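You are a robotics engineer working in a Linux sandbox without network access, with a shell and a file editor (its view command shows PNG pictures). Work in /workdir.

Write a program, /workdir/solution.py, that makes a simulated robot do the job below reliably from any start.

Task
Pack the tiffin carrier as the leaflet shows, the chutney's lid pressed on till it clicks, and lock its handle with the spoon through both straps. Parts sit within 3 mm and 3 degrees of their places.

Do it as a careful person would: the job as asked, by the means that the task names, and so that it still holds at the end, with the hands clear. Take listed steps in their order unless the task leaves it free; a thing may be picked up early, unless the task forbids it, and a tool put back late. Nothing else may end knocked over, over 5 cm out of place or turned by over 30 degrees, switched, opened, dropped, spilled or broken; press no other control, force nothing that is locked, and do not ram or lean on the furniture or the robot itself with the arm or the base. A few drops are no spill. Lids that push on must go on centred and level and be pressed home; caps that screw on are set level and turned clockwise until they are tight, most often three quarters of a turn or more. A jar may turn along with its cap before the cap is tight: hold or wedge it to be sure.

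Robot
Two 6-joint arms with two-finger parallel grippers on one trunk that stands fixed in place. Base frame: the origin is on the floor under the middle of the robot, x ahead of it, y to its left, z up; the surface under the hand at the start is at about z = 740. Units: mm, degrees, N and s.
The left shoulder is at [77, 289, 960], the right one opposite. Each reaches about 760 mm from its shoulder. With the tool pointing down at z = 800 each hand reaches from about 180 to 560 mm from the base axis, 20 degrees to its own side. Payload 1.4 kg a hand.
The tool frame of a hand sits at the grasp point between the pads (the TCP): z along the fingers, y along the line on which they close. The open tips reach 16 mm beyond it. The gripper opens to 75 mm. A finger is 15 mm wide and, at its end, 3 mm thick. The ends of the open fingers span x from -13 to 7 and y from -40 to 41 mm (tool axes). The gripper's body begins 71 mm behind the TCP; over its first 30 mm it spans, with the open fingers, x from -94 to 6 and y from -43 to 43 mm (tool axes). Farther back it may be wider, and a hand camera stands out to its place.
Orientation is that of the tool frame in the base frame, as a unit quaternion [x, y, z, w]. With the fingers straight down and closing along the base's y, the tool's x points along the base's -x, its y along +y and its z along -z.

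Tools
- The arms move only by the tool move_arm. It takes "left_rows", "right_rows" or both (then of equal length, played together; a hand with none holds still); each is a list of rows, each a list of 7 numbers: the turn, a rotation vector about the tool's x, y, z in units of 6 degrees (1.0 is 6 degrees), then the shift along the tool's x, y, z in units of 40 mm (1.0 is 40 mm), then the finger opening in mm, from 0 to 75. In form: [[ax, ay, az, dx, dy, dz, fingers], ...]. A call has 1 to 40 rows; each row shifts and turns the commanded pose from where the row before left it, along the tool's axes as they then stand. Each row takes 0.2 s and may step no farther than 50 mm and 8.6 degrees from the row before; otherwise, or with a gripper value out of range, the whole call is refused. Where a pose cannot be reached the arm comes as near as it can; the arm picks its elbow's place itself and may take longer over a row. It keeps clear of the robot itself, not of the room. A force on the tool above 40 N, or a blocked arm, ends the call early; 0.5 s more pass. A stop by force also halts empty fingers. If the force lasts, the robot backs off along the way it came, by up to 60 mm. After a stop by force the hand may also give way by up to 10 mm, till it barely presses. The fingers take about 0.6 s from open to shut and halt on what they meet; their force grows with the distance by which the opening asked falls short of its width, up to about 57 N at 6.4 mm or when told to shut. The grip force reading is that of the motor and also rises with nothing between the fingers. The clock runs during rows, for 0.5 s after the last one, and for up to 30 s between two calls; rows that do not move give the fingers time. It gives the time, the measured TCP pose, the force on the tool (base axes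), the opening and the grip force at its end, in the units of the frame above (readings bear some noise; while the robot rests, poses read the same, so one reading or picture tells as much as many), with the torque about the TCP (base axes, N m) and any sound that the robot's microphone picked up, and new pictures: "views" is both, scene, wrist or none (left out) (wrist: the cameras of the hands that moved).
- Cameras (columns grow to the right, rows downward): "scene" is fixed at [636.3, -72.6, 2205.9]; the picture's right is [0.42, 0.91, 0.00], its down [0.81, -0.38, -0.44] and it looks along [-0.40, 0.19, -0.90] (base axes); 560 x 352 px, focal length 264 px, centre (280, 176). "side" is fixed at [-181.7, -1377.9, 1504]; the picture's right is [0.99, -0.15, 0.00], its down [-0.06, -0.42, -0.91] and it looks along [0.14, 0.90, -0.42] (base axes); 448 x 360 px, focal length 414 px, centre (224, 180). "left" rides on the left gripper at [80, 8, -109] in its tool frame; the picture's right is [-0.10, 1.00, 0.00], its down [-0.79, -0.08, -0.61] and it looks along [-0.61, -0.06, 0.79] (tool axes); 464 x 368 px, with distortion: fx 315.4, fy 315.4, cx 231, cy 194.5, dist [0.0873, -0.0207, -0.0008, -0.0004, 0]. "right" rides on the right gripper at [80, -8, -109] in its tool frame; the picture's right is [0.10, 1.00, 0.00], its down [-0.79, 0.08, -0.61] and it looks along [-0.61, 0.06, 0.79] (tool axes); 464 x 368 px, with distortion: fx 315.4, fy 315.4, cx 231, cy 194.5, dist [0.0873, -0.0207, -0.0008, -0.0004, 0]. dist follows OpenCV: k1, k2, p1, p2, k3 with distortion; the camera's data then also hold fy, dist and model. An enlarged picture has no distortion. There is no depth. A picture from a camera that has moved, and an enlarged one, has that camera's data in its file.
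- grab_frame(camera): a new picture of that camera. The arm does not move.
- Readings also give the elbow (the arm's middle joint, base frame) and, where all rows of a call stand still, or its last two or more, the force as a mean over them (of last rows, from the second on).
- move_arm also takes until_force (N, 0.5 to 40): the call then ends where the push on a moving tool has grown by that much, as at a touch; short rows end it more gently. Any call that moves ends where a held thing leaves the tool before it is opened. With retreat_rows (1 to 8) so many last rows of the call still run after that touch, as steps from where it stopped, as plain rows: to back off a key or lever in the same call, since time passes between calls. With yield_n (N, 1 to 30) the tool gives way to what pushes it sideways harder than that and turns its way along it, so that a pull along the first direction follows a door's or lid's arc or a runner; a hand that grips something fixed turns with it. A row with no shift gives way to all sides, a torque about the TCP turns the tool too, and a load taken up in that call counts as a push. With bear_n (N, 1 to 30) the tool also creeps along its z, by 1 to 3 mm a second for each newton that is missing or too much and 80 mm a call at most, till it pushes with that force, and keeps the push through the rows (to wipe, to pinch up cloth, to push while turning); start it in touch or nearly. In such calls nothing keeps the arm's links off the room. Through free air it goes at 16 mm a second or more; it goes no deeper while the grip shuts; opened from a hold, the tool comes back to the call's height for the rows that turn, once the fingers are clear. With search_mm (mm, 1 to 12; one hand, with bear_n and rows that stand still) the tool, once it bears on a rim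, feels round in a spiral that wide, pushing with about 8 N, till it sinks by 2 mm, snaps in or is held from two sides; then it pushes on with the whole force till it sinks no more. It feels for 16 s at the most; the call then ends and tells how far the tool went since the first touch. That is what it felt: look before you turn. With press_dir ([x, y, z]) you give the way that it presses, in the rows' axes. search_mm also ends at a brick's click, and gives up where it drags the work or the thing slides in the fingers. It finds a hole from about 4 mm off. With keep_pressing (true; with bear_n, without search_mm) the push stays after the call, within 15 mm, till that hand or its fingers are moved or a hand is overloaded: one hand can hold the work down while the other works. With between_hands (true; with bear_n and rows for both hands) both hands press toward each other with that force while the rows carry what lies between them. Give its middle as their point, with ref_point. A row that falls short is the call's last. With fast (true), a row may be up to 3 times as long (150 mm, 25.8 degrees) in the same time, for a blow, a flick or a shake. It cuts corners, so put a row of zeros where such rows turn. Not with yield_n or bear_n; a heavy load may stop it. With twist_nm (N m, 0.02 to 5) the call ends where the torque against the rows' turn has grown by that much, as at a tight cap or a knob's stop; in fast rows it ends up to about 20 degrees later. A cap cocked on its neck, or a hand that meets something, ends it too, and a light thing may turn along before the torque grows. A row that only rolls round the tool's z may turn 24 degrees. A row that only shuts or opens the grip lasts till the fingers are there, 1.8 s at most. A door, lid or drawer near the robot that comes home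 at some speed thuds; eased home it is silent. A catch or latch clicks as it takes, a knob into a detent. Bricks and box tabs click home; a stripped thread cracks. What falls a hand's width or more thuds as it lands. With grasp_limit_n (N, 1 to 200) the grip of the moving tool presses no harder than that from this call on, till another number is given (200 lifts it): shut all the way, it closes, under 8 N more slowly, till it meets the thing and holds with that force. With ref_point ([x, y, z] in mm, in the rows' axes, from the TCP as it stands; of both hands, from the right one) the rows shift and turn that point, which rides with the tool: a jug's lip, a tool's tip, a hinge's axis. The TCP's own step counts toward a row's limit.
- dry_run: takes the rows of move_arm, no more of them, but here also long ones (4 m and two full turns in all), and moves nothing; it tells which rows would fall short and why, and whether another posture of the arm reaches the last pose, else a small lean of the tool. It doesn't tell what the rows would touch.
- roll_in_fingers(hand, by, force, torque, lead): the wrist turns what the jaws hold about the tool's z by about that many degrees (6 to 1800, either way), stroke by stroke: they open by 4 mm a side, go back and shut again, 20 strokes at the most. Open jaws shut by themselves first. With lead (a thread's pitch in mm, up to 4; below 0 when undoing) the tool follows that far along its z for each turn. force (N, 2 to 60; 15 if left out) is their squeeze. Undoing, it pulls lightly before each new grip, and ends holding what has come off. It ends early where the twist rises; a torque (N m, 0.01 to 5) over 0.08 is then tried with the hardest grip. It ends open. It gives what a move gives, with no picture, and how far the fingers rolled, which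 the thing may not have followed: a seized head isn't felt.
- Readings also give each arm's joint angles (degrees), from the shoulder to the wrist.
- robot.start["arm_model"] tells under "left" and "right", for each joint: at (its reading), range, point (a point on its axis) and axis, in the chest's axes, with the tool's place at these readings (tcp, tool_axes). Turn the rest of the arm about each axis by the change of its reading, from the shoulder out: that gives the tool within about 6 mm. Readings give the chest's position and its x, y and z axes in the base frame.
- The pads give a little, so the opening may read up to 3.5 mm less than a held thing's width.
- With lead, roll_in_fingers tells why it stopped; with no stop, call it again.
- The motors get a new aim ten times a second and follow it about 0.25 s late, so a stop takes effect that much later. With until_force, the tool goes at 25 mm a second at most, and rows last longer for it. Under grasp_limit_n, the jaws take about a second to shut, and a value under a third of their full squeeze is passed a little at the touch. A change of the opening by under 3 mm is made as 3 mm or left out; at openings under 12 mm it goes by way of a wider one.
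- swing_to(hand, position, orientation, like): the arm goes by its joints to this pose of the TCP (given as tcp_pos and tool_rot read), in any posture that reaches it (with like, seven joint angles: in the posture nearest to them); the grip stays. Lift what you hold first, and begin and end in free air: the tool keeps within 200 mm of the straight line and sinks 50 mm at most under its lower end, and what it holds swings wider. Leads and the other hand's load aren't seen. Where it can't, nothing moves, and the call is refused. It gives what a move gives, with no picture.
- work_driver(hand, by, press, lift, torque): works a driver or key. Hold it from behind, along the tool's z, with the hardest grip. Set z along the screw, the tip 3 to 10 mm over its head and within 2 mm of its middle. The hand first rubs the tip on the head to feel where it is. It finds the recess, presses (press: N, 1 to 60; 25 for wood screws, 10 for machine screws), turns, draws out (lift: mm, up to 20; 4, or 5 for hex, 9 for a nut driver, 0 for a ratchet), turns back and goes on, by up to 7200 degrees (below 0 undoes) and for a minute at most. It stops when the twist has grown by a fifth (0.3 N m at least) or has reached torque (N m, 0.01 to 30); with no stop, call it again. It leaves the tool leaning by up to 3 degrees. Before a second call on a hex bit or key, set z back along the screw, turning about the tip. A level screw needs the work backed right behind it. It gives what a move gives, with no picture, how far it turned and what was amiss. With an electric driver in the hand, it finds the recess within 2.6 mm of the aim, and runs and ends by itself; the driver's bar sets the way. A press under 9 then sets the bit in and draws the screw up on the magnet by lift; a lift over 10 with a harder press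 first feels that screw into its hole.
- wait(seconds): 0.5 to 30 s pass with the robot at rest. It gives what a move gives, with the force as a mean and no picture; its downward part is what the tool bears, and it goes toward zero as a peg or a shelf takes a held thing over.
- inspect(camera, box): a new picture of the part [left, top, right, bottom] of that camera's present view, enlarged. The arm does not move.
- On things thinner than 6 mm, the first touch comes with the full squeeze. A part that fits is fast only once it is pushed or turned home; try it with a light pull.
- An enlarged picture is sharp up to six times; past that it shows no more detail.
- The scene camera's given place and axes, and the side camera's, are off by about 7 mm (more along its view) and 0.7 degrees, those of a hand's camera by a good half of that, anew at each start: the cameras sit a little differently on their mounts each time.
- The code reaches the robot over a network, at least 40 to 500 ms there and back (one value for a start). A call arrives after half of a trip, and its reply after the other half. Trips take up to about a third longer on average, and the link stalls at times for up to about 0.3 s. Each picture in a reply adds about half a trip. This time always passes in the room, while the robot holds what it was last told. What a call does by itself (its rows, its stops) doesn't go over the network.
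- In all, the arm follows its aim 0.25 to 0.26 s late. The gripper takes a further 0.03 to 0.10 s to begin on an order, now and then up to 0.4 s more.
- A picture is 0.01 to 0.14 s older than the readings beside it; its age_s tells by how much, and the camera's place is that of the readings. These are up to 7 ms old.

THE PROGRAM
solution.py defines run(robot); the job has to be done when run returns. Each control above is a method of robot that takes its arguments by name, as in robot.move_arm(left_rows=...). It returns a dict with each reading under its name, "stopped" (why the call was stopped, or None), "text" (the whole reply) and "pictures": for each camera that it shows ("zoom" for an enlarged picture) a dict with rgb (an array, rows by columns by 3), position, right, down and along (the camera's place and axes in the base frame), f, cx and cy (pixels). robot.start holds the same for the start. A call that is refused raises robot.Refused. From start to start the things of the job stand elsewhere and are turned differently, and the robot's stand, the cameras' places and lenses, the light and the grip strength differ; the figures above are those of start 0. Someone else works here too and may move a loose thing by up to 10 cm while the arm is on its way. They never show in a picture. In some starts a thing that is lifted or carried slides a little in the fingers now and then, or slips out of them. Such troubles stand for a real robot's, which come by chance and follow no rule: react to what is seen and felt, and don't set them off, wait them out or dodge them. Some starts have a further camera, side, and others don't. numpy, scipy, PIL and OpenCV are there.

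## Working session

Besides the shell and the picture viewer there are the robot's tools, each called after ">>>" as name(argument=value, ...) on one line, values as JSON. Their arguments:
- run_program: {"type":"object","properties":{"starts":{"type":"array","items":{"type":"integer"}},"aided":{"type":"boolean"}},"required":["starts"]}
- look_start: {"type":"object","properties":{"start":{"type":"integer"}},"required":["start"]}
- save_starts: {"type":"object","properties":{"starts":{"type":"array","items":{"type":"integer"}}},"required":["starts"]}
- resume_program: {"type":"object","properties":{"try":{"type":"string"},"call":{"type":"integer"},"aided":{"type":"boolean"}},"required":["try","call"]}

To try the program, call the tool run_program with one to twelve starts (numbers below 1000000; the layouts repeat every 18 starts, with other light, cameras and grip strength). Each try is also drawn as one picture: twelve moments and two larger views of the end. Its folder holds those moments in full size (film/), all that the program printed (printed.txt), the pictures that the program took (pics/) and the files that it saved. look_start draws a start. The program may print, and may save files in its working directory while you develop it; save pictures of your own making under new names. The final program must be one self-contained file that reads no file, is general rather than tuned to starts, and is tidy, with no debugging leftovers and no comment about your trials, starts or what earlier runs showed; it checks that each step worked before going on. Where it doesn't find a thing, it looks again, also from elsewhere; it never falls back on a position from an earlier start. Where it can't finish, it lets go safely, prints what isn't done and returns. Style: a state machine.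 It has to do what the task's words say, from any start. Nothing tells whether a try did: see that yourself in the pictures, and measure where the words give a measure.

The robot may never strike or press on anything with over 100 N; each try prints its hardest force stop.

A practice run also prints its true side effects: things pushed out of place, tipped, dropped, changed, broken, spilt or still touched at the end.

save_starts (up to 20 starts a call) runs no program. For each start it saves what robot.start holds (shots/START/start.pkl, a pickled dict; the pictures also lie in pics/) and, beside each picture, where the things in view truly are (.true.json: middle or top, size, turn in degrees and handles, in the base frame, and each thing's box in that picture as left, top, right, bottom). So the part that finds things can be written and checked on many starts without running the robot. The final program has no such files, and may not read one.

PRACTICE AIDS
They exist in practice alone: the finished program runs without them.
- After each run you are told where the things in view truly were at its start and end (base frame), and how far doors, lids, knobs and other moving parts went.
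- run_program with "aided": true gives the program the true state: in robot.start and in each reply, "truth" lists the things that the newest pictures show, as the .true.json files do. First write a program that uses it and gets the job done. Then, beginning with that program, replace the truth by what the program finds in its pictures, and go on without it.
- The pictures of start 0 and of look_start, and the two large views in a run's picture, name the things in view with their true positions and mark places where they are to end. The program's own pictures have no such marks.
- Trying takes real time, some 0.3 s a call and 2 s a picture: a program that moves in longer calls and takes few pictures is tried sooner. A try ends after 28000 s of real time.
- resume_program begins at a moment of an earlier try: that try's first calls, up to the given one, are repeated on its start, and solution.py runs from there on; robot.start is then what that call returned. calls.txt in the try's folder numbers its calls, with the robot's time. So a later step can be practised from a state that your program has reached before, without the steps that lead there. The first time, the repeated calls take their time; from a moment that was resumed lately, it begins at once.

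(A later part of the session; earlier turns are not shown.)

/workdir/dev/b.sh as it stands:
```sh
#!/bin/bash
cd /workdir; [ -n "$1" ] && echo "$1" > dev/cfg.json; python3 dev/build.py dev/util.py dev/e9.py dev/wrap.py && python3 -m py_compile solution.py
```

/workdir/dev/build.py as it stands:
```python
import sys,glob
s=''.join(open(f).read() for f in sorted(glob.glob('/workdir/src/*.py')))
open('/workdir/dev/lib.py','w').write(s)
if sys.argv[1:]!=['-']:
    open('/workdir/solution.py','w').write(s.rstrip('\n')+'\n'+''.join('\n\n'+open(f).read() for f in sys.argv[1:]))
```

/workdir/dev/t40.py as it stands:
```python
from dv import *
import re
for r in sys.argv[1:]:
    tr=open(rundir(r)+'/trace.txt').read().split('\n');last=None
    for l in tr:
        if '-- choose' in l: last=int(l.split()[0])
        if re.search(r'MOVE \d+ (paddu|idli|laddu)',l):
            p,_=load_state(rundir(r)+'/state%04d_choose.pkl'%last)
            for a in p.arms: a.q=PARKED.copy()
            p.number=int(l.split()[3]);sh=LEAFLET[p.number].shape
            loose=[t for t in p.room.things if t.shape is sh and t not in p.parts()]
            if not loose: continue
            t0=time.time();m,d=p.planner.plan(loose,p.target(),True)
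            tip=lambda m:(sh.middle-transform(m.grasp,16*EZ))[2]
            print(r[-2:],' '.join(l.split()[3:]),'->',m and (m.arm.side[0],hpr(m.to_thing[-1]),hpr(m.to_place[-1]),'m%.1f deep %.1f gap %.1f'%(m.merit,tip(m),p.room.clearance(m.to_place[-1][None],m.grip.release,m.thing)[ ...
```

```bash
cd /workdir && cat src/h_room.py
```

```text
# ----------------------------------------------------------------------------------------------
# The room: clearances, routes and viewpoints
# ----------------------------------------------------------------------------------------------

LIFT = 55 * EZ
FROM_ABOVE, FROM_BESIDE = 0.8, 0.4   # sines of the angles at which a camera looks down
PARKED = np.array([-25.0, -10, 90, 60, 90, 0])
UNSURVEYED = Shape("unsurveyed space", boxes=[[(150, -900, 900), (900, 900, 915)], [(650, -900, 900), (660, 900, 1030)],
                                              [(300, 660, 900), (900, 900, 990)]])
NEIGHBOURS = Shape("things beside the job", boxes=[[(330, 5, 0), (1200, 900, 100)], [(330, 80, 0), (1200, 900, 250)]])
ROOM_FOR_HAND = Shape("hand", boxes=[[(-105, -70, -170), (120, 70, -45)], [(-70, -60, -45), (20, 60, 25)]])


class Room:
    """What is known to stand on the table, and how the arms get past it."""

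    def __init__(self, arms):
        self.arms, self.things, self.frame, self.bare = arms, [], None, None
        self.fixtures = [STAND, Thing(UNSURVEYED, np.eye(4))]
        self.floor, self.left_edge = UNSURVEYED.boxes[0][1, 2], 0.0
        self.rng = np.random.default_rng(0)
        arms[0].twin, arms[1].twin = arms[::-1]

    def add(self, things):
        """Notes things of the job. Others are taken to stand beyond the leftmost of them."""
        self.things += things
        self.left_edge = max(self.left_edge, *(thing.skin[:, 1].max() for thing in things))
        self.fixtures[2:] = [Thing(NEIGHBOURS, shift(0, self.left_edge, TABLE_Z))]

    @contextmanager
    def keeping_above(self, height):
        """Within this, the hands reckon with unknown things of some height."""
        self.floor += height
        try:
            yield
        finally:
            self.floor -= height

    def on_carrier(self, at):
        return length((at - self.frame.pose)[:2, 3]) < 55

    def way_off(self, shape, at):
        """The straight move that frees a thing from where it sits."""
        if not self.on_carrier(at):
            return LIFT
        if shape is SPOON:
            return (180 - (at - self.frame.pose)[:3, 3] @ at[:3, 0]) * at[:3, 0]
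        if shape in (TIN, LID, HANDLE):
            return (self.frame.pose[2, 3] + FRAME.top + 12 - at[2, 3]) * EZ
        return 35 * EZ if shape is CAP else LIFT

    def letting_go(self, shape, place, tools):
        """Where a hand opens that has a thing at its place in these poses. Fingers have no room beside food
        that is all the way down in a tin, so they open with their tips just above where its middle will be."""
        falls = transform(place, shape.middle)[2] + 6 - transform(tools, FINGER[0, 0] * EZ)[..., 2:]
        return pose(at=np.maximum(falls, 2) * EZ) @ tools if shape.soft and self.on_carrier(place) else tools

    def loads(self):
        """The things in the hands, where they now are."""
        for arm in self.arms:
            if arm.held:
                arm.held.pose = arm.pose @ arm.grasp
        return [arm.held for arm in self.arms if arm.held]

    def body_of(self, arm, hand=ROOM_FOR_HAND):
        """An arm as things that are in the other one's way."""
        joints = arm.chain.frames(arm.q)[1]
        links = Shape("arm", rods=[[a, b, 55] for a, b in itertools.pairwise(joints[:4])],
                      balls=[[p, (70, 70, 70)] for p in joints[2:5]])
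        held = [Thing(arm.held.shape, arm.pose @ arm.grasp)] if arm.held else []
        return [Thing(links, np.eye(4)), Thing(hand, arm.pose), *held]

    def screening(self, arm):
        """The parts of the robot that may be in the way of an arm's camera."""
        return [STAND, *self.body_of(arm.twin, Hand(arm.twin.width))[:2]]

    def clearance(self, tools, opening, without=None, held=None, most=12):
        """How far the hand at these poses, with a thing held in its frame, stays from the things."""
        things = [thing for thing in self.things if thing is not without]
        skin = np.vstack([np.zeros((0, 3))] + [thing.skin for thing in things])
        gaps = gap_to(things, transform(tools, finger_corners(opening)[:, :3].reshape(-1, 3)), most).min(1)
        for first in range(0, len(tools), 100):
            local = transform(inverse(tools[first:first + 100]), skin)
            i, j = np.nonzero(np.all(np.abs(local - [8, 0, -92]) < np.add([102, 64, 108], most), axis=-1))
            np.minimum.at(gaps, first + i, Hand(opening).distance(local[i, j]))
            if held and things:
                gaps[first:first + 100] = np.minimum(gaps[first:first + 100], gap_to([held], local, most).min(1))
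        return gaps

    def elbow_room(self, arm, q, opening, held=None, most=40):
        """How far the arm in these postures stays from the fixtures, the other arm and its own shoulder,
        and how far its forearm stays from the things."""
        tools, joints, _ = arm.chain.frames(arm.link_angles(q))
        load = [transform(held.pose, held.shape.skin[::3])] if held else []
        points = transform(tools, np.vstack([hand_points(opening), *load]))
        motor = 1.6 * joints[:, 4:5] - 0.6 * transform(tools, [WRIST])
        forearm = np.concatenate([np.linspace(joints[:, 2], joints[:, 3], 7, axis=1), motor], 1)
        own = np.concatenate([joints[:, :1] - 20 * EZ, np.linspace(joints[:, 1], joints[:, 2], 7, axis=1)], 1)
        around_it = self.fixtures + self.body_of(arm.twin)
        return np.min([gap_to(around_it, points, most).min(1),
                       gap_to(around_it + self.things, forearm, most + 42).min(1) - 42,
                       length(points[:, :, None] - own[:, None]).min((1, 2)) - 45], axis=0)

    def leeway(self, arm, q, most=40):
        """How far the arm in these postures, as it now is, stays from everything."""
        opening, tools = max(arm.width, arm.opening), arm.pose_at(q)
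        held = arm.held and Thing(arm.held.shape, arm.grasp)
        points = np.vstack([hand_points(opening), *([transform(held.pose, held.shape.skin)] if held else [])])
        return np.min([self.elbow_room(arm, q, opening, held, most), self.clearance(tools, opening, None, held, most),
                       transform(tools, points)[..., 2].min(1) - self.floor], axis=0)

    def postures(self, arm, count):
        """Random postures with the hand over the table."""
        q = self.rng.uniform([-45, -50, 45, -75, 25, -105], [95, 70, 160, 80, 155, 105], (count, 6))
        tools = arm.chain.forward(q)
        x, y, z = tools[:, :3, 3].T
        return q[(x > 190) & (np.abs(y) < 620) & (z > 955) & (z < 1200) & (tools[:, 2, 2] < 0.3)]

    def risks(self, arm, q):
        """Weights of postures, so that things are carried low and well inside the table's edges."""
        spots = arm.chain.forward(q)[:, :3, 3]
        return 1 + bool(arm.held) * (edge_risk(spots) + np.maximum(0, spots[:, 2] - 800) / 100)

    def route(self, arm, goal):
        """The shortest way to a posture that keeps well clear of everything, of some random ones and of
        those that begin back along the arm's trail."""
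        ends = np.array([arm.q, goal])
        raised = [[q] + [r for r in arm.joints_for(pose(at=np.outer([50, 110], EZ)) @ arm.pose_at(q))
                         if arm.margin(r) > 0] + [q - [0, 12, 0, 0, 0, 0]] for q in ends]
        routes = [[a, b] for a in raised[0] for b in raised[1]]
        for a, b in routes * 14:
            via = (a + b) / 2 + self.rng.normal(size=6) * self.rng.uniform(0, 1) * [25, 20, 20, 15, 10, 20]
            via[1] -= self.rng.uniform(0, 25)
            if arm.margin(via) > 0:
                routes.append([a, via, b])
        routes += [[*arm.trail[:count + 1], b] for count in range(len(arm.trail)) for b in raised[1]]
        vias, brimful = self.postures(arm, 1200), arm.held and arm.held.shape is CUP
        if brimful:
            cups = arm.pose_at(vias) @ arm.grasp
            vias = arm.joints_for(upright(cups[:, :3, 3], heading_of(cups[:, :3, 0])) @ inverse(arm.grasp))
        routes += [[via] for via in vias[arm.margin(vias) > 0]]
        at_ends = self.leeway(arm, ends) - 1.5
        paths = [joint_path([ends[0], *vias, goal], np.clip(at_ends.min() / 6, 0.8, 2.5)) for vias in routes]
        lengths = [length(np.diff(path, axis=0) * [1, 1, 0.7, 0.4, 0.4, 0.2]) @ self.risks(arm, path[1:]) for path in paths]
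        for wanted, most_tilt in ((30, 14), (16, 25)):
            for i in np.argsort(lengths):
                tools = arm.pose_at(paths[i])
                if brimful and tilt_of(tools @ arm.grasp).max() > most_tilt:
                    continue
                gone = np.abs(paths[i][:, None] - ends).max(-1)
                needed = np.minimum(wanted, (at_ends + 0.5 * gone).min(1))
                if all(np.all(self.leeway(arm, paths[i][k::4]) >= needed[k::4]) for k in range(4)):
                    return [q for q in routes[i] if np.abs(q - ends).max(1).min() > 0] + [goal]
        raise Setback("no free way for the %s arm" % arm.side)

    def travel(self, arm, goal):
        if np.abs(goal - arm.q).max() > 1:
            route = self.route(arm, goal)
            arm.trail = [*route[-2::-1], arm.q, *arm.trail][:10]
            arm.swing(*route, step=3 if arm.held else 5)

    def park(self):
        for arm in self.arms:
            if not arm.held:
                self.travel(arm, PARKED)

    def viewpoint(self, arm, points, eyes, steepness):
        """A posture, and its worth, from which the camera sees points well and not as from other eyes."""
        middle, count = points.mean(0), 4000
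        nearest = np.clip(3.4 * length(points - middle).max(), 200, 360)
        ways = unit(self.rng.normal(size=(count, 3)) + 1.6 * steepness * EZ)
        ranges = nearest + self.rng.exponential(70, count)
        sideways = unit(np.cross(ways, self.rng.normal(size=(count, 3))))
        rots = np.stack([sideways, np.cross(sideways, ways), -ways], -1) @ turn(EX, -15)
        cameras = pose(rots, middle + ranges[:, None] * ways)
        q = arm.joints_for(cameras @ inverse(arm.mount), rounds=3)
        worth = -ranges / 400 - 3 * (ways[:, 2] - steepness) ** 2 - np.abs(q - arm.q).max(1) / 400
        for eye in eyes:
            worth -= 1.5 * np.clip(ways @ unit(eye - middle), 0, 1) ** 4
        index = np.flatnonzero(arm.margin(q) > 3)
        index = index[np.argsort(-worth[index])[:400]]
        index = index[self.leeway(arm, q[index]) > 25][:40] if len(index) else index
        if not len(index):
            return None, -np.inf
        hiding, some = self.things + self.loads() + self.screening(arm), thinned(points, 40)
        seen = [in_sight(hiding, some, camera[:3, 3]) & in_picture(camera, some) for camera in cameras[index]]
        worth = worth[index] + 3 * np.mean(seen, axis=1)
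        return q[index[worth.argmax()]], worth.max()

    def sighting(self, arm, tool, points):
        """A posture with the hand close to a pose, and turned like it, whose camera sees some points."""
        steps = np.arange(-140, 141, 28)
        offsets = grid(steps, steps, [0, 35, 70, 120])
        tools, points = pose(at=offsets) @ tool, thinned(points, 40)
        local, eye = transform(inverse(tools), points), arm.mount[:3, 3]
        x, y, z = np.moveaxis(transform(inverse(arm.mount), local), -1, 0)
        seen = (np.abs(x) < 0.68 * z) & (y > -0.56 * z) & (y < 0.3 * z)
        for reach in range(80, 150, 4):
            seen[seen] = Hand(arm.width).distance(eye + reach * unit(local[seen] - eye)) > 2
        if arm.held:
            seen[seen] = in_sight([Thing(arm.held.shape, arm.grasp)], local[seen], eye)
        worth = np.minimum(seen.mean(1), 0.85) - length(offsets) / 450
        q = arm.joints_for(tools)
        index = np.flatnonzero(arm.margin(q) > 1)
        index = index[np.argsort(-worth[index])[:120]]
        index = index[self.leeway(arm, q[index]) > 14]
        if not len(index):
            raise Setback("the %s hand cannot get a view there" % arm.side)
        return q[index[0]]

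    def look(self, arm, points):
        view = arm.look_at(points)
        view.screening = self.screening(arm)
        return view

    def views_of(self, points, *steepnesses):
        """Pictures of some points from different sides, taken by whichever hands are empty."""
        views = []
        for _ in range(len(steepnesses) + 3):
            eyes, steepness = [view.pose[:3, 3] for view in views], steepnesses[len(views)]
            options = [(*self.viewpoint(arm, points, eyes, steepness), arm) for arm in self.arms if not arm.held]
            q, _, arm = max(options, key=lambda option: option[1])
            if q is not None:
                with suppress(Setback):
                    self.travel(arm, q)
                    views.append(self.look(arm, points))
            if len(views) == len(steepnesses):
                return views
        raise Setback("no hand can get a view")

    def tour(self, with_leaflet):
        """Pictures of the whole table."""
        views = []
        for arm in self.arms:
            self.park()
            for q in [] if arm.held else self.survey_postures(arm, with_leaflet):
                with suppress(Setback):
                    self.travel(arm, q)
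                    views.append(arm.look())
        self.park()
        return views

    def survey_postures(self, arm, with_leaflet):
        """Postures from which the camera sees the arm's side of the table a few times over, and
        others, as unlike as can be, from which it sees the print of the leaflet behind the things."""
        q = self.postures(arm, 16000)
        q = q[self.leeway(arm, q) > 35]
        cameras = arm.pose_at(q) @ arm.mount
        table = grid(np.arange(170, 790, 40), arm.sign * np.arange(-80, 680, 40), [TABLE_Z])
        ways = table - cameras[:, None, :3, 3]
        worth = in_picture(cameras, table) * unit(ways)[..., 2] ** 2 / np.maximum(length(ways), 330) ** 2
        worth /= worth.max(0) + 1e-12
        chosen, seen = [], np.zeros(len(table))
        for _ in range(13):
            chosen.append(np.argmax(np.sqrt(worth) @ (seen + 0.15) ** -2))
            seen += worth[chosen[-1]]
        backdrop = grid([800], np.arange(-150, 351, 50), [820, 880, 940])
        facing = np.flatnonzero(in_picture(cameras, backdrop).mean(1) > 0.6)
        for _ in range(12 * with_leaflet):
            unlike = length(((q[facing, None] - q[chosen[12:]]) / q[facing].std(0))).min(1)
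            chosen.append(facing[unlike.argmax()])
        tour = [arm.q]
        while chosen:
            tour.append(q[chosen.pop(np.abs(q[chosen] - tour[-1]).max(1).argmin())])
        return tour[1:]


def edge_risk(spots):
    """Grows toward the table's near edges, over which a thing could roll."""
    return np.maximum(0, np.maximum(290 - spots[:, 0], -230 - spots[:, 1])) / 25


def in_picture(cameras, points):
    """Whether hand cameras at these poses show the points beyond their open fingers."""
    x, y, z = np.moveaxis(transform(inverse(cameras), points), -1, 0)
    return (y > -0.56 * z) & (np.abs(x) < 0.67 * z) & ((y < -0.15 * z) | (np.abs(x) < 0.22 * z) & (y < 0.3 * z))
```

```bash
cd /workdir && cat src/i_plan.py
```

```text
# ----------------------------------------------------------------------------------------------
# Planning how a thing is taken up and put down
# ----------------------------------------------------------------------------------------------

class Grip:
    """The ways in which a shape can be held: the hand's poses on it, each with a cost.

    The point of the thing lies between the pads at one of some spots, the deeper the better: x and z in the
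    hand's axes. The openings are those on the way in, while holding and on the way out. slack is how far
    the thing may lie off its pose in the hand's axes. The fingers stay above the floor."""

    def __init__(self, point, spots, width, openings, slack, force=200, headings=(0,), rolls=(0,), roll_cost=1.0, floor=0.5):
        self.approach, self.hold, self.release = openings
        self.width, self.force, self.slack = width, force, slack
        *angles, rank = grid(headings, np.arange(-25, 46, 5), rolls, range(len(spots))).T
        x, z = np.transpose(spots)[:, rank.astype(int)]
        grasps = pose(hand_rotation(*angles), point) @ pose(at=-np.c_[x, 0 * x, z])
        costs = ((angles[1] - 10) / 45) ** 2 + roll_cost * (angles[2] / 20) ** 2 + 0.6 * (z - z.min())
        free = transform(grasps, finger_corners(self.approach).reshape(-1, 3))[..., 2].min(1) > floor
        self.grasps, self.costs, self.depths = grasps[free], costs[free], z.max() - z[free]

    def holds(self, arm):
        return self.hold + 0.8 < arm.width < self.width + 2.5


class SoftGrip(Grip):
    """Food is held as deep as the floor lets it, so that it may slide a little. The fingers pass a low
    force limit by some newtons, so the limit is well under what dents it."""

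    def __init__(self, shape, deepest, openings, force, rolls, roll_cost):
        spots = [((z - 16) / 3.3, z) for z in np.linspace(deepest, 11, 9)]
        super().__init__(shape.middle, spots, 2 * shape.radius, openings, AS_BALL, force, rolls=rolls, roll_cost=roll_cost, floor=-0.4)
        kept = np.unique(self.grasps[:, :3, :3], axis=0, return_index=True)[1]
        self.grasps, self.costs, self.depths = self.grasps[kept], self.costs[kept], self.depths[kept]


BY_WALL, ACROSS, AS_BALL = (1.2, 0.3, 1.2, 0.5, 1, 0), (1, 0.2, 1, 0.5, 1.5, 0), (1.2, 0, 1.2, 0, 0, 0)
GRIPS = {
    TIN: Grip((0, 58.6, 39), [(-3.6, 7)], 2.8, (24, 0, 13), BY_WALL, headings=(0, 180)),
    LID: Grip((0, 58.6, 13.5), [(-1.6, 12)], 2.8, (24, 0, 13), BY_WALL, headings=(0, 180)),
    PADDU: SoftGrip(PADDU, 6.5, (51, 0, 42), 1, np.arange(-15, 16, 5), roll_cost=1),
    IDLI: SoftGrip(IDLI, 7.5, (56, 0, 48), 2, np.arange(-8, 9, 4), roll_cost=6),
    LADDU: SoftGrip(LADDU, 7, (46, 0, 37), 2, np.arange(-10, 11, 5), roll_cost=16),
    CUP: Grip((0, 0, 20), [(-3.2, 8)], 44, (58, 34, 51), ACROSS, force=15),
    CAP: Grip((0, 0, 8), [(-0.2, 12.5)], 48, (62, 38, 55), ACROSS, force=12),
    HANDLE: Grip((0, 0, 38), [(-4, 6)], 18, (40, 8, 32), (1, 0.3, 1, 1.5, 1, 0.4), rolls=np.arange(-60, 61, 10), roll_cost=0.15),
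    SPOON: Grip((100.5, 0, 2), [(-2.5, 9), (-2, 11)], 28, (44, 18, 38), (1, 0.3, 1, 2, 2, 2),
                headings=(0, 180), rolls=(-4, 0, 4), roll_cost=25, floor=-12),
}
# A spoon that lies too far off to be taken by its bowl is first brought nearer by its shaft.
RELAY_GRIPS = {**GRIPS, SPOON: Grip((28, 0, 1.5), [(-2, 12)], 8, (20, 0, 18), (1, 0.3, 1, 6, 2, 1), force=15,
                                    headings=(0, 180), rolls=np.arange(-40, 41, 4), roll_cost=0.5, floor=-13)}
SPOON_RESTS = 3.5  # height of the shaft of a spoon that lies on the table
SPOON_FALLS = 5.5  # how much higher it is let go
NO_WAY = -99.0
MOST_BRUSH = 1.8   # how far a finger may push a loose thing aside, where there is no better way


class Move(NamedTuple):
    """A thing's way to a place. The hand's poses lead from free air to the thing and to the place."""
    arm: Arm
    thing: Thing
    grip: Grip
    opening: float
    grasp: np.ndarray
    to_thing: list
    to_place: list
    merit: float


def turned(shape, at, step):
    """The poses in which a shape would look the same."""
    yaws = np.arange(0, 360, step if shape in ROUND else 360 if shape is SPOON else 180)
    return at @ upright(np.zeros(3), yaws)


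class Planner:
    """Chooses arm, grasp and heading so that the hand is within reach and clear at both ends."""

    def __init__(self, room):
        self.room, self.failed = room, []

    def merits(self, arm, tools, opening, back, without):
        """How good poses of the hand are, from 0 downward: clear, within reach, and not shutting the other arm in."""
        flat, merits = tools.reshape(-1, 4, 4), np.full(tools.shape[:-2], NO_WAY)
        q = arm.joints_for(np.array([flat, shift(*back) @ flat]), rounds=2)
        margins = arm.margin(q).min(0)
        tips = transform(flat, finger_corners(opening)[:, 0].reshape(-1, 3))[..., 2].min(1)
        index = np.flatnonzero((margins > 0.5) & (tips > TABLE_Z - 2.5))
        if len(index):
            bulk = hand_points(opening)
            lowest = transform(flat[index], bulk[bulk[:, 2] < -30])[..., 2].min(1) - TABLE_Z
            gaps = np.min([self.room.clearance(flat[index], opening, without), lowest - 10,
                           self.room.elbow_room(arm, q[0, index], opening) - 15], axis=0)
            crowding = np.maximum(0, 230 - length((flat[index, :3, 3] + back - arm.twin.chain.points[0])[:, :2]))
            scraping = np.maximum(0, TABLE_Z - tips[index])
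            costs = 12 * np.exp(-gaps / 2.5) + 3 * np.exp(-margins[index] / 2) + crowding / 8 + 0.8 * scraping
            merits.flat[index] = np.where(gaps > -MOST_BRUSH, -costs, NO_WAY)
        for failed in self.failed:
            merits -= 4 * np.exp(-np.sum(((tools - failed) / [0.7, 0.7, 0.7, 25]) ** 2, (-2, -1)))
        return merits

    def way_out(self, arm, tool, opening, first, without, held=None):
        """Poses that lead from free air to a pose of the hand, ending with a first step backward."""
        raised = shift(*first) @ tool
        needed = min(4.5, self.room.clearance(tool[None], opening, without)[0] - 0.7)
        if self.room.clearance(pose(at=np.outer(np.linspace(0, 1, 13), first)) @ tool, opening, without).min() < needed:
            return None
        homeward = unit((arm.chain.points[0] - tool[:3, 3]) * [1, 1, 0])
        for way in (EZ, -tool[:3, 2], unit(EZ + 0.5 * homeward), unit(EZ + tool[:3, 0]), unit(EZ + 2 * homeward)):
            tools = pose(at=np.outer(np.arange(0, 180, 6), way)) @ raised
            gaps = self.room.clearance(tools, opening, without, held, 20)
            q = arm.joints_for(tools)
            passable = (gaps > needed) & (arm.margin(q) > 0) & (self.room.elbow_room(arm, q, opening, held) > 12)
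            gaps = np.minimum(gaps, self.room.clearance(tools, 75, without, most=20))
            free = np.flatnonzero(np.logical_and.accumulate(passable) & (gaps > 16))
            if len(free):
                return [tools[free[0]]] * bool(free[0]) + [raised, tool]
        return None

    def way_to(self, arm, tools, costs, opening, back, without=None):
        """The merit of the best of some poses of the hand, and the way there, if any."""
        merits = self.merits(arm, tools, opening, back, without) - costs
        held = arm.held and Thing(arm.held.shape, arm.grasp)
        for i in np.argsort(-merits, axis=None)[:30]:
            way = merits.flat[i] > NO_WAY and self.way_out(arm, tools.reshape(-1, 4, 4)[i], opening, back, without, held)
            if way:
                return merits.flat[i], way
        return NO_WAY, None

    def onward(self, arm, place):
        """A way to a place for the thing in a hand, held as it is."""
        shape = arm.held.shape
        tools = self.room.letting_go(shape, place, turned(shape, place, 5) @ inverse(arm.grasp))
        return self.way_to(arm, tools, 0, arm.grip.release, self.room.way_off(shape, place))[1]

    def way_for_either(self, tools, costs, opening, back, thing):
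        """The merit and the way of the better arm for one of some poses on a thing, and that arm."""
        options = [(*self.way_to(arm, tools, costs, opening, back, thing), arm) for arm in self.room.arms]
        return max(options, key=lambda option: option[0])

    def pressing(self, thing):
        """A way, if any, and an arm that bring a corner of the shut fingertips onto the middle of a thing's top."""
        angles = grid(np.arange(0, 360, 10), np.arange(-20, 31, 5))
        corners = np.outer(np.sign(angles[:, 1]), 5 * EX) + FINGER[0, 0] * EZ
        tools = pose(hand_rotation(*angles.T), transform(thing.pose, thing.shape.top * EZ)) @ pose(at=-corners)
        return self.way_for_either(tools, (angles[:, 1] / 20) ** 2, 0, 30 * EZ, thing)[1:]

    def nudging(self, thing):
        """A move, if any, that takes hold of a thing in a tin; higher up than usual where there is little room."""
        grip, rises = GRIPS[thing.shape], np.array([1, 3.5])[:, None, None]
        lifts = pose(at=(rises + grip.depths[:, None])[..., None] * EZ)
        tools = lifts @ turned(thing.shape, thing.pose, 10) @ grip.grasps[:, None]
        slant = 1 - unit(transform(tools, self.room.arms[0].mount[:3, 3]) - tools[..., :3, 3])[..., 2]
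        merit, way, arm = self.way_for_either(tools, grip.costs[:, None] + 0.6 * rises + 4 * slant, grip.release, LIFT, thing)
        return way and Move(arm, thing, grip, grip.release, inverse(thing.pose) @ way[-1], way, way, merit)

    def placings(self, arm, things, grip, place, back):
        """Merits and poses of the hand with one of the things at a place, by grasp and heading."""
        shape, gone = things[0].shape, things[0] if len(things) == 1 else None
        tools = self.room.letting_go(shape, place, turned(shape, place, 5) @ grip.grasps[:, None])
        return self.merits(arm, tools, grip.release, back, gone) - grip.costs[:, None], tools

    def takings(self, arm, thing, grip, at, wanted, opening):
        """Merits and poses of the hand on a thing that stands somewhere, for the wanted grasps."""
        tools = turned(thing.shape, at, 10) @ grip.grasps[:, None]
        merits = np.full(tools.shape[:2], NO_WAY)
        merits[wanted] = self.merits(arm, tools[wanted], opening, 60 * EZ, thing)
        return merits, tools

    def move(self, arm, thing, grip, placings, back, snug):
        """The best way for an arm to bring a thing to its place, if any. Snug fingers open no wider than they must."""
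        (placing, at_place), opening = placings, grip.release if snug else grip.approach
        taking, at_thing = self.takings(arm, thing, grip, thing.pose, placing.max(1) > NO_WAY, opening + 4 * (not snug))
        for _ in range(40):
            totals = taking.max(1) + placing.max(1)
            i = totals.argmax()
            if totals[i] <= NO_WAY:
                break
            j, k = taking[i].argmax(), placing[i].argmax()
            backward = 65 * unit(EZ - 2 * at_thing[i, j, :3, 2])
            if self.room.on_carrier(thing.pose):
                backward = self.room.way_off(thing.shape, thing.pose)
            held = Thing(thing.shape, inverse(grip.grasps[i]))
            to_thing = self.way_out(arm, at_thing[i, j], opening, backward, thing, held if snug else None)
            to_place = self.way_out(arm, at_place[i, k], grip.release, back, thing, held)
            if to_thing and to_place:
                return Move(arm, thing, grip, opening, grip.grasps[i], to_thing, to_place, totals[i] - 3 * snug)
            (placing if to_thing else taking)[i, k if to_thing else j] = NO_WAY
        return None

    def best_move(self, things, grip, placings, back):
        moves, roomy = [], max(merits.max() for merits, _ in placings.values()) - 5
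        for snug in (True,) if self.room.on_carrier(things[0].pose) else (False, True):
            moves += filter(None, [self.move(arm, thing, grip, placings[arm], back, snug) for arm in placings for thing in things])
            if any(move.merit > roomy for move in moves):
                break
        return max(moves, key=lambda move: move.merit, default=None)

    def plan(self, things, place, may_relay):
        """A move of one of the things to the place or, where that is much better, to a bare spot
        from which a hand can take it there. Also tells which of the two it is."""
        shape = things[0].shape
        grip, relay_grip, back = GRIPS[shape], RELAY_GRIPS[shape], self.room.way_off(shape, place)
        placings = {arm: self.placings(arm, things, grip, place, back) for arm in self.room.arms}
        direct = self.best_move(things, grip, placings, back)
        best, to_beat = direct, direct.merit + 2 if direct else NO_WAY
        if not may_relay or max(merits.max() for merits, _ in placings.values()) <= to_beat:
            return direct, True
        second = max(placings, key=lambda arm: placings[arm][0].max())
        onward = placings[second][0].max(1)
        for spot in self.relay_spots(things, second):
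            resting = shift(z=-SPOON_FALLS * (shape is SPOON)) @ spot
            taking = self.takings(second, things[0], grip, resting, onward > onward.max() - 2, grip.approach + 4)[0]
            rest = (taking.max(1) + onward).max()
            if rest > to_beat:
                at_spot = {arm: self.placings(arm, things, relay_grip, spot, LIFT) for arm in placings}
                move = self.best_move(things, relay_grip, at_spot, LIFT)
                if move and move.merit + rest > to_beat:
                    best, to_beat = move, move.merit + rest + 1
        return best, best is direct

    def relay_spots(self, things, second):
        """Bare spots that lie well for the arm nearest to the things and for a second arm."""
        shape, (spots, flat) = things[0].shape, self.room.bare
        first = min(self.room.arms, key=lambda arm: min(length(t.middle - arm.chain.points[0]) for t in things))
        free = np.minimum(flat + 12, gap_to(self.room.things, spots + 8 * EZ, 200))
        room = free - (shape.radius if shape in ROUND else 30)
        reaches = [length((spots - arm.chain.points[0])[:, :2]) for arm in (first, second)]
        costs = np.abs(reaches[0] - 400) ** 2 + 1.5 * np.abs(reaches[1] - 360) ** 2 - 200 * np.minimum(room, 60)
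        costs += 0.03 * length(spots - self.room.frame.middle) ** 2
        for failed in self.failed:
            costs += 20000 * (length(spots - failed[:3, 3]) < 70)
        costs[(room < 18) | (edge_risk(spots) > 2) | (spots[:, 1] > self.room.left_edge)] = np.inf
        for _ in range(10):
            if np.isfinite(costs.min()):
                spot = spots[costs.argmin()]
                costs[length(spots - spot) < 55] = np.inf
                for yaw in [0] if shape in ROUND else range(0, 360 if shape is SPOON else 180, 30):
                    at = upright(spot + (SPOON_RESTS + SPOON_FALLS) * (shape is SPOON) * EZ, yaw)
                    footprint = transform(at, thinned(shape.skin, 60))[:, None, :2]
                    if (free - length(footprint - spots[:, :2])).max(1).min() > 16:
                        yield at
```

```bash
cd /workdir && export OMP_NUM_THREADS=1 OPENBLAS_NUM_THREADS=1 && cp -r src dev/src051 && python3 dev/build.py - && cd dev && time timeout 500 python3 t40.py 047_start66; cat wrap.py | head -120; cat e9.py
```

```text
66 1 paddu r -40,5,10 -7,5,10 m-6.0 -> ('r', [-40, 5, 10], [-7, 5, 10], 'm-6.0 deep 7.3 gap 2.7')  2s
66 2 paddu l 40,0,-10 38,0,-10 m-5.4 -> ('l', [40, 0, -10], [38, 0, -10], 'm-5.4 deep 8.2 gap 2.6')  3s
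66 3 paddu r -10,25,10 43,25,10 m-5.2 -> ('r', [-10, 25, 10], [43, 25, 10], 'm-5.2 deep 5.1 gap 4.4')  1s
66 4 paddu r 70,30,-10 -2,30,-10 m-6.2 -> ('r', [70, 30, -10], [-2, 30, -10], 'm-6.2 deep 5.0 gap 3.5')  1s
66 6 idli r 90,5,0 140,5,0 m-0.2 RELAY -> ('r', [-80, 5, 0], [140, 5, 0], 'm-0.2 deep 8.7 gap 12.0') RELAY 3s
66 6 idli l -60,10,-4 -62,10,-4 m-9.0 -> ('l', [-60, 10, -4], [-62, 10, -4], 'm-8.9 deep 6.5 gap 1.6')  1s
66 7 idli r 100,5,0 140,5,0 m-0.2 RELAY -> ('r', [100, 5, 0], [140, 5, 0], 'm-0.2 deep 8.7 gap 12.0') RELAY 3s
66 7 idli l -70,40,0 -67,40,0 m-10.9 -> ('l', [-70, 40, 0], [-67, 40, 0], 'm-10.6 deep 6.1 gap 0.9')  1s
66 8 idli r -10,40,0 13,40,0 m-2.2 -> ('r', [-10, 40, 0], [13, 40, 0], 'm-2.2 deep 6.1 gap 9.2')  0s
66 8 idli r -100,40,0 13,40,0 m-2.2 -> ('r', [-100, 40, 0], [13, 40, 0], 'm-2.2 deep 6.1 gap 9.2')  0s
66 7 idli r 143,5,-4 93,5,-4 m-43.0 -> ('l', [23, 25, -4], [-37, 25, -4], 'm-40.8 deep 5.2 gap -1.1')  19s
66 11 laddu r 10,35,0 55,35,0 m-0.5 RELAY -> ('r', [10, 35, 0], [55, 35, 0], 'm-0.5 deep 8.9 gap 12.0') RELAY 4s
66 11 laddu l -85,15,5 -27,15,5 m-3.5 -> ('l', [-85, 15, 5], [-27, 15, 5], 'm-3.6 deep 9.4 gap 3.9')  2s
66 12 laddu r 0,45,0 80,45,0 m-2.7 RELAY -> ('r', [0, 45, 0], [80, 45, 0], 'm-2.7 deep 8.3 gap 12.0') RELAY 18s
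66 12 laddu l -100,40,0 -102,40,0 m-2.4 -> ('l', [-100, 40, 0], [-102, 40, 0], 'm-2.5 deep 8.6 gap 4.7')  1s
_run=run
CALLS=[];FITS=[];TRACE=open('trace.txt','w')
np.set_printoptions(suppress=True,linewidth=170,precision=1)
import re
CALL0=[0]
import builtins
def print(*a): note('!!',*a)
def note(*a): builtins.print(re.sub(' +',' ',' '.join(map(str,(CALL0[0]+len(CALLS),)+a))).replace('[ ','[').replace(' ]',']').replace('-0. ','0 ').replace('. ',' '),file=TRACE,flush=True)
class Spy:
    def __init__(s,r): s.r=r;s.start=r.start;s.Refused=r.Refused
    def __getattr__(s,n):
        def f(**k):
            o=getattr(s.r,n)(**k);CALLS.append((n,k,{a:b for a,b in o.items() if a!='pictures'}))
            x=[l for l in o['text'].split('\n') if not l.startswith(('left','right','time','chest','taken'))]
            if o['stopped'] or x and n!='inspect': note('!!',n,o['stopped'],x)
            return o
        return f
def hook(cls,name,after):
    old=getattr(cls,name)
    def new(*a,**k):
        r=old(*a,**k);after(r,*a,**k);return r
    setattr(cls,name,new)
def _seen(v,*a,**k): v.n=NV[0];keep(v,'',call=len(CALLS))
hook(Arm,'look',_seen);hook(Arm,'look_at',_seen)
QUIET=[0]
def _fit(r,f,shape,guess,views,spread,others=(),axes=None):
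    if QUIET[0]: return
    ns=[getattr(v,'n',-1) for v in views]
    FITS.append(dict(shape=shape.name,guess=guess,views=ns,spread=spread,others=[(t.shape.name,t.pose) for t in others],axes=axes,parts=[(t.shape.name,t.pose) for t in getattr(shape,"parts",[])],**f.__dict__))
    note('F%d'%(len(FITS)-1),shape.name,ns,f.pose[:3,3],'d',twist_between(guess,f.pose),'sup %.2f seen %.2f'%(f.support,f.seen),f.doubt)
hook(Arm,'bear',lambda r,a,rest,pt,f:note('bear',f[2],transform(a.pose,pt)-transform(a.pose_at(rest),pt),a.q-rest,'F',np.array(a.reply[a.side+'_force'])))
hook(Fit,'__init__',_fit)
hook(Arm,'settle',lambda r,a,g,*x,**k:note('settle',a.side[0],g[:3,3],twist_between(g,a.pose),'F',np.array(a.reply[a.side+'_force'])))
hook(Arm,'fingers',lambda r,a,*x,**k:note('fingers',a.side[0],x,a.width,a.reply[a.side+'_finger_force']))
def run(robot):
    try: _run(Spy(robot))
    finally: save();pickle.dump(CALLS,open('calls.pkl','wb'));pickle.dump(FITS,open('fits.pkl','wb'))
def run(robot):
    import json,glob,time
    cfg=json.load(open('/workdir/dev/cfg.json'))
    if 'resume' in cfg:
        p,name=load_state(sorted(glob.glob('/workdir/runs/%s*/state%04d*'%tuple(cfg['resume'])),key=os.path.getmtime)[0],robot);state=getattr(p,cfg.get('state',name));CALL0[0]=cfg['resume'][1]
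        p.__dict__.setdefault('misses',{n:0 for n in p.packed});p.planner.__dict__.setdefault('failed',[]);p.room.__dict__.setdefault('left_edge',0)
        for a in p.arms:
            a.__dict__.setdefault('grip',None)
            if a.doubt.ndim==3: a.lag,a.load,a.doubt=FRICTION_LAG.copy(),0.,np.diag(np.r_[AIM_DOUBT,np.full(6,.06),0]**2)
        exec(cfg.get('exec',''))
    else:
        p=Packer(robot);state=p.survey
        if cfg.get('scene'):
            s=next(s for s in(0,3,4,7,8,11,13,17) if pickle.load(open(f'/workdir/shots/{s}/start.pkl','rb'))['left_tcp_pos']==robot.start['left_tcp_pos'])
            load_scene(p.arms,p.room,s);p.room.park();state=p.orient
    while state:
        n=state.__name__;QUIET[0]=n=='survey'
        p.survey_views=p.survey_views if not p.room.frame else []
        dump_state((p,n),'state%04d_%s.pkl'%(CALL0[0]+len(CALLS),n),robot)
        if n=='choose' and len(p.packed)>=cfg.get('upto',99) or sum(p.setbacks.values())>cfg.get('setbacks',99): break
        if n in('fetch','nudge'): m=p.move;note('== '+('MOVE' if n=='fetch' else 'NUDGE'),p.number,m.thing.shape.name,m.arm.side[0],hpr(m.to_thing[-1]),hpr(m.to_place[-1]),'m%.1f'%m.merit,'' if p.direct else 'RELAY')
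        else: note('--',n,round(time.process_time()),__import__('resource').getrusage(0).ru_maxrss//1000)
        state=p.step(state)
        if n=='check' and p.direct and state==p.choose: t=p.move.thing;note('== PLACED' if p.number in p.packed else '!! OFF',transform(inverse(p.place(p.number)),t.pose[:3,3]),'t%.1f'%tilt_of(t.pose),[k for k in range(p.number) if k not in p.packed] or '')
def hpr(T):
    h,r,p=Rotation.from_matrix(T[:3,:3]@FINGERS_DOWN).as_euler('ZXY',degrees=True);return '%d,%d,%d'%(round(h),round(-p),round(r))
real	0m59.090s
user	0m58.429s
sys	0m0.538s
```

```bash
cd /workdir && dev/b.sh '{"setbacks":10}' && wc -l solution.py
```

```text
2431 solution.py
```

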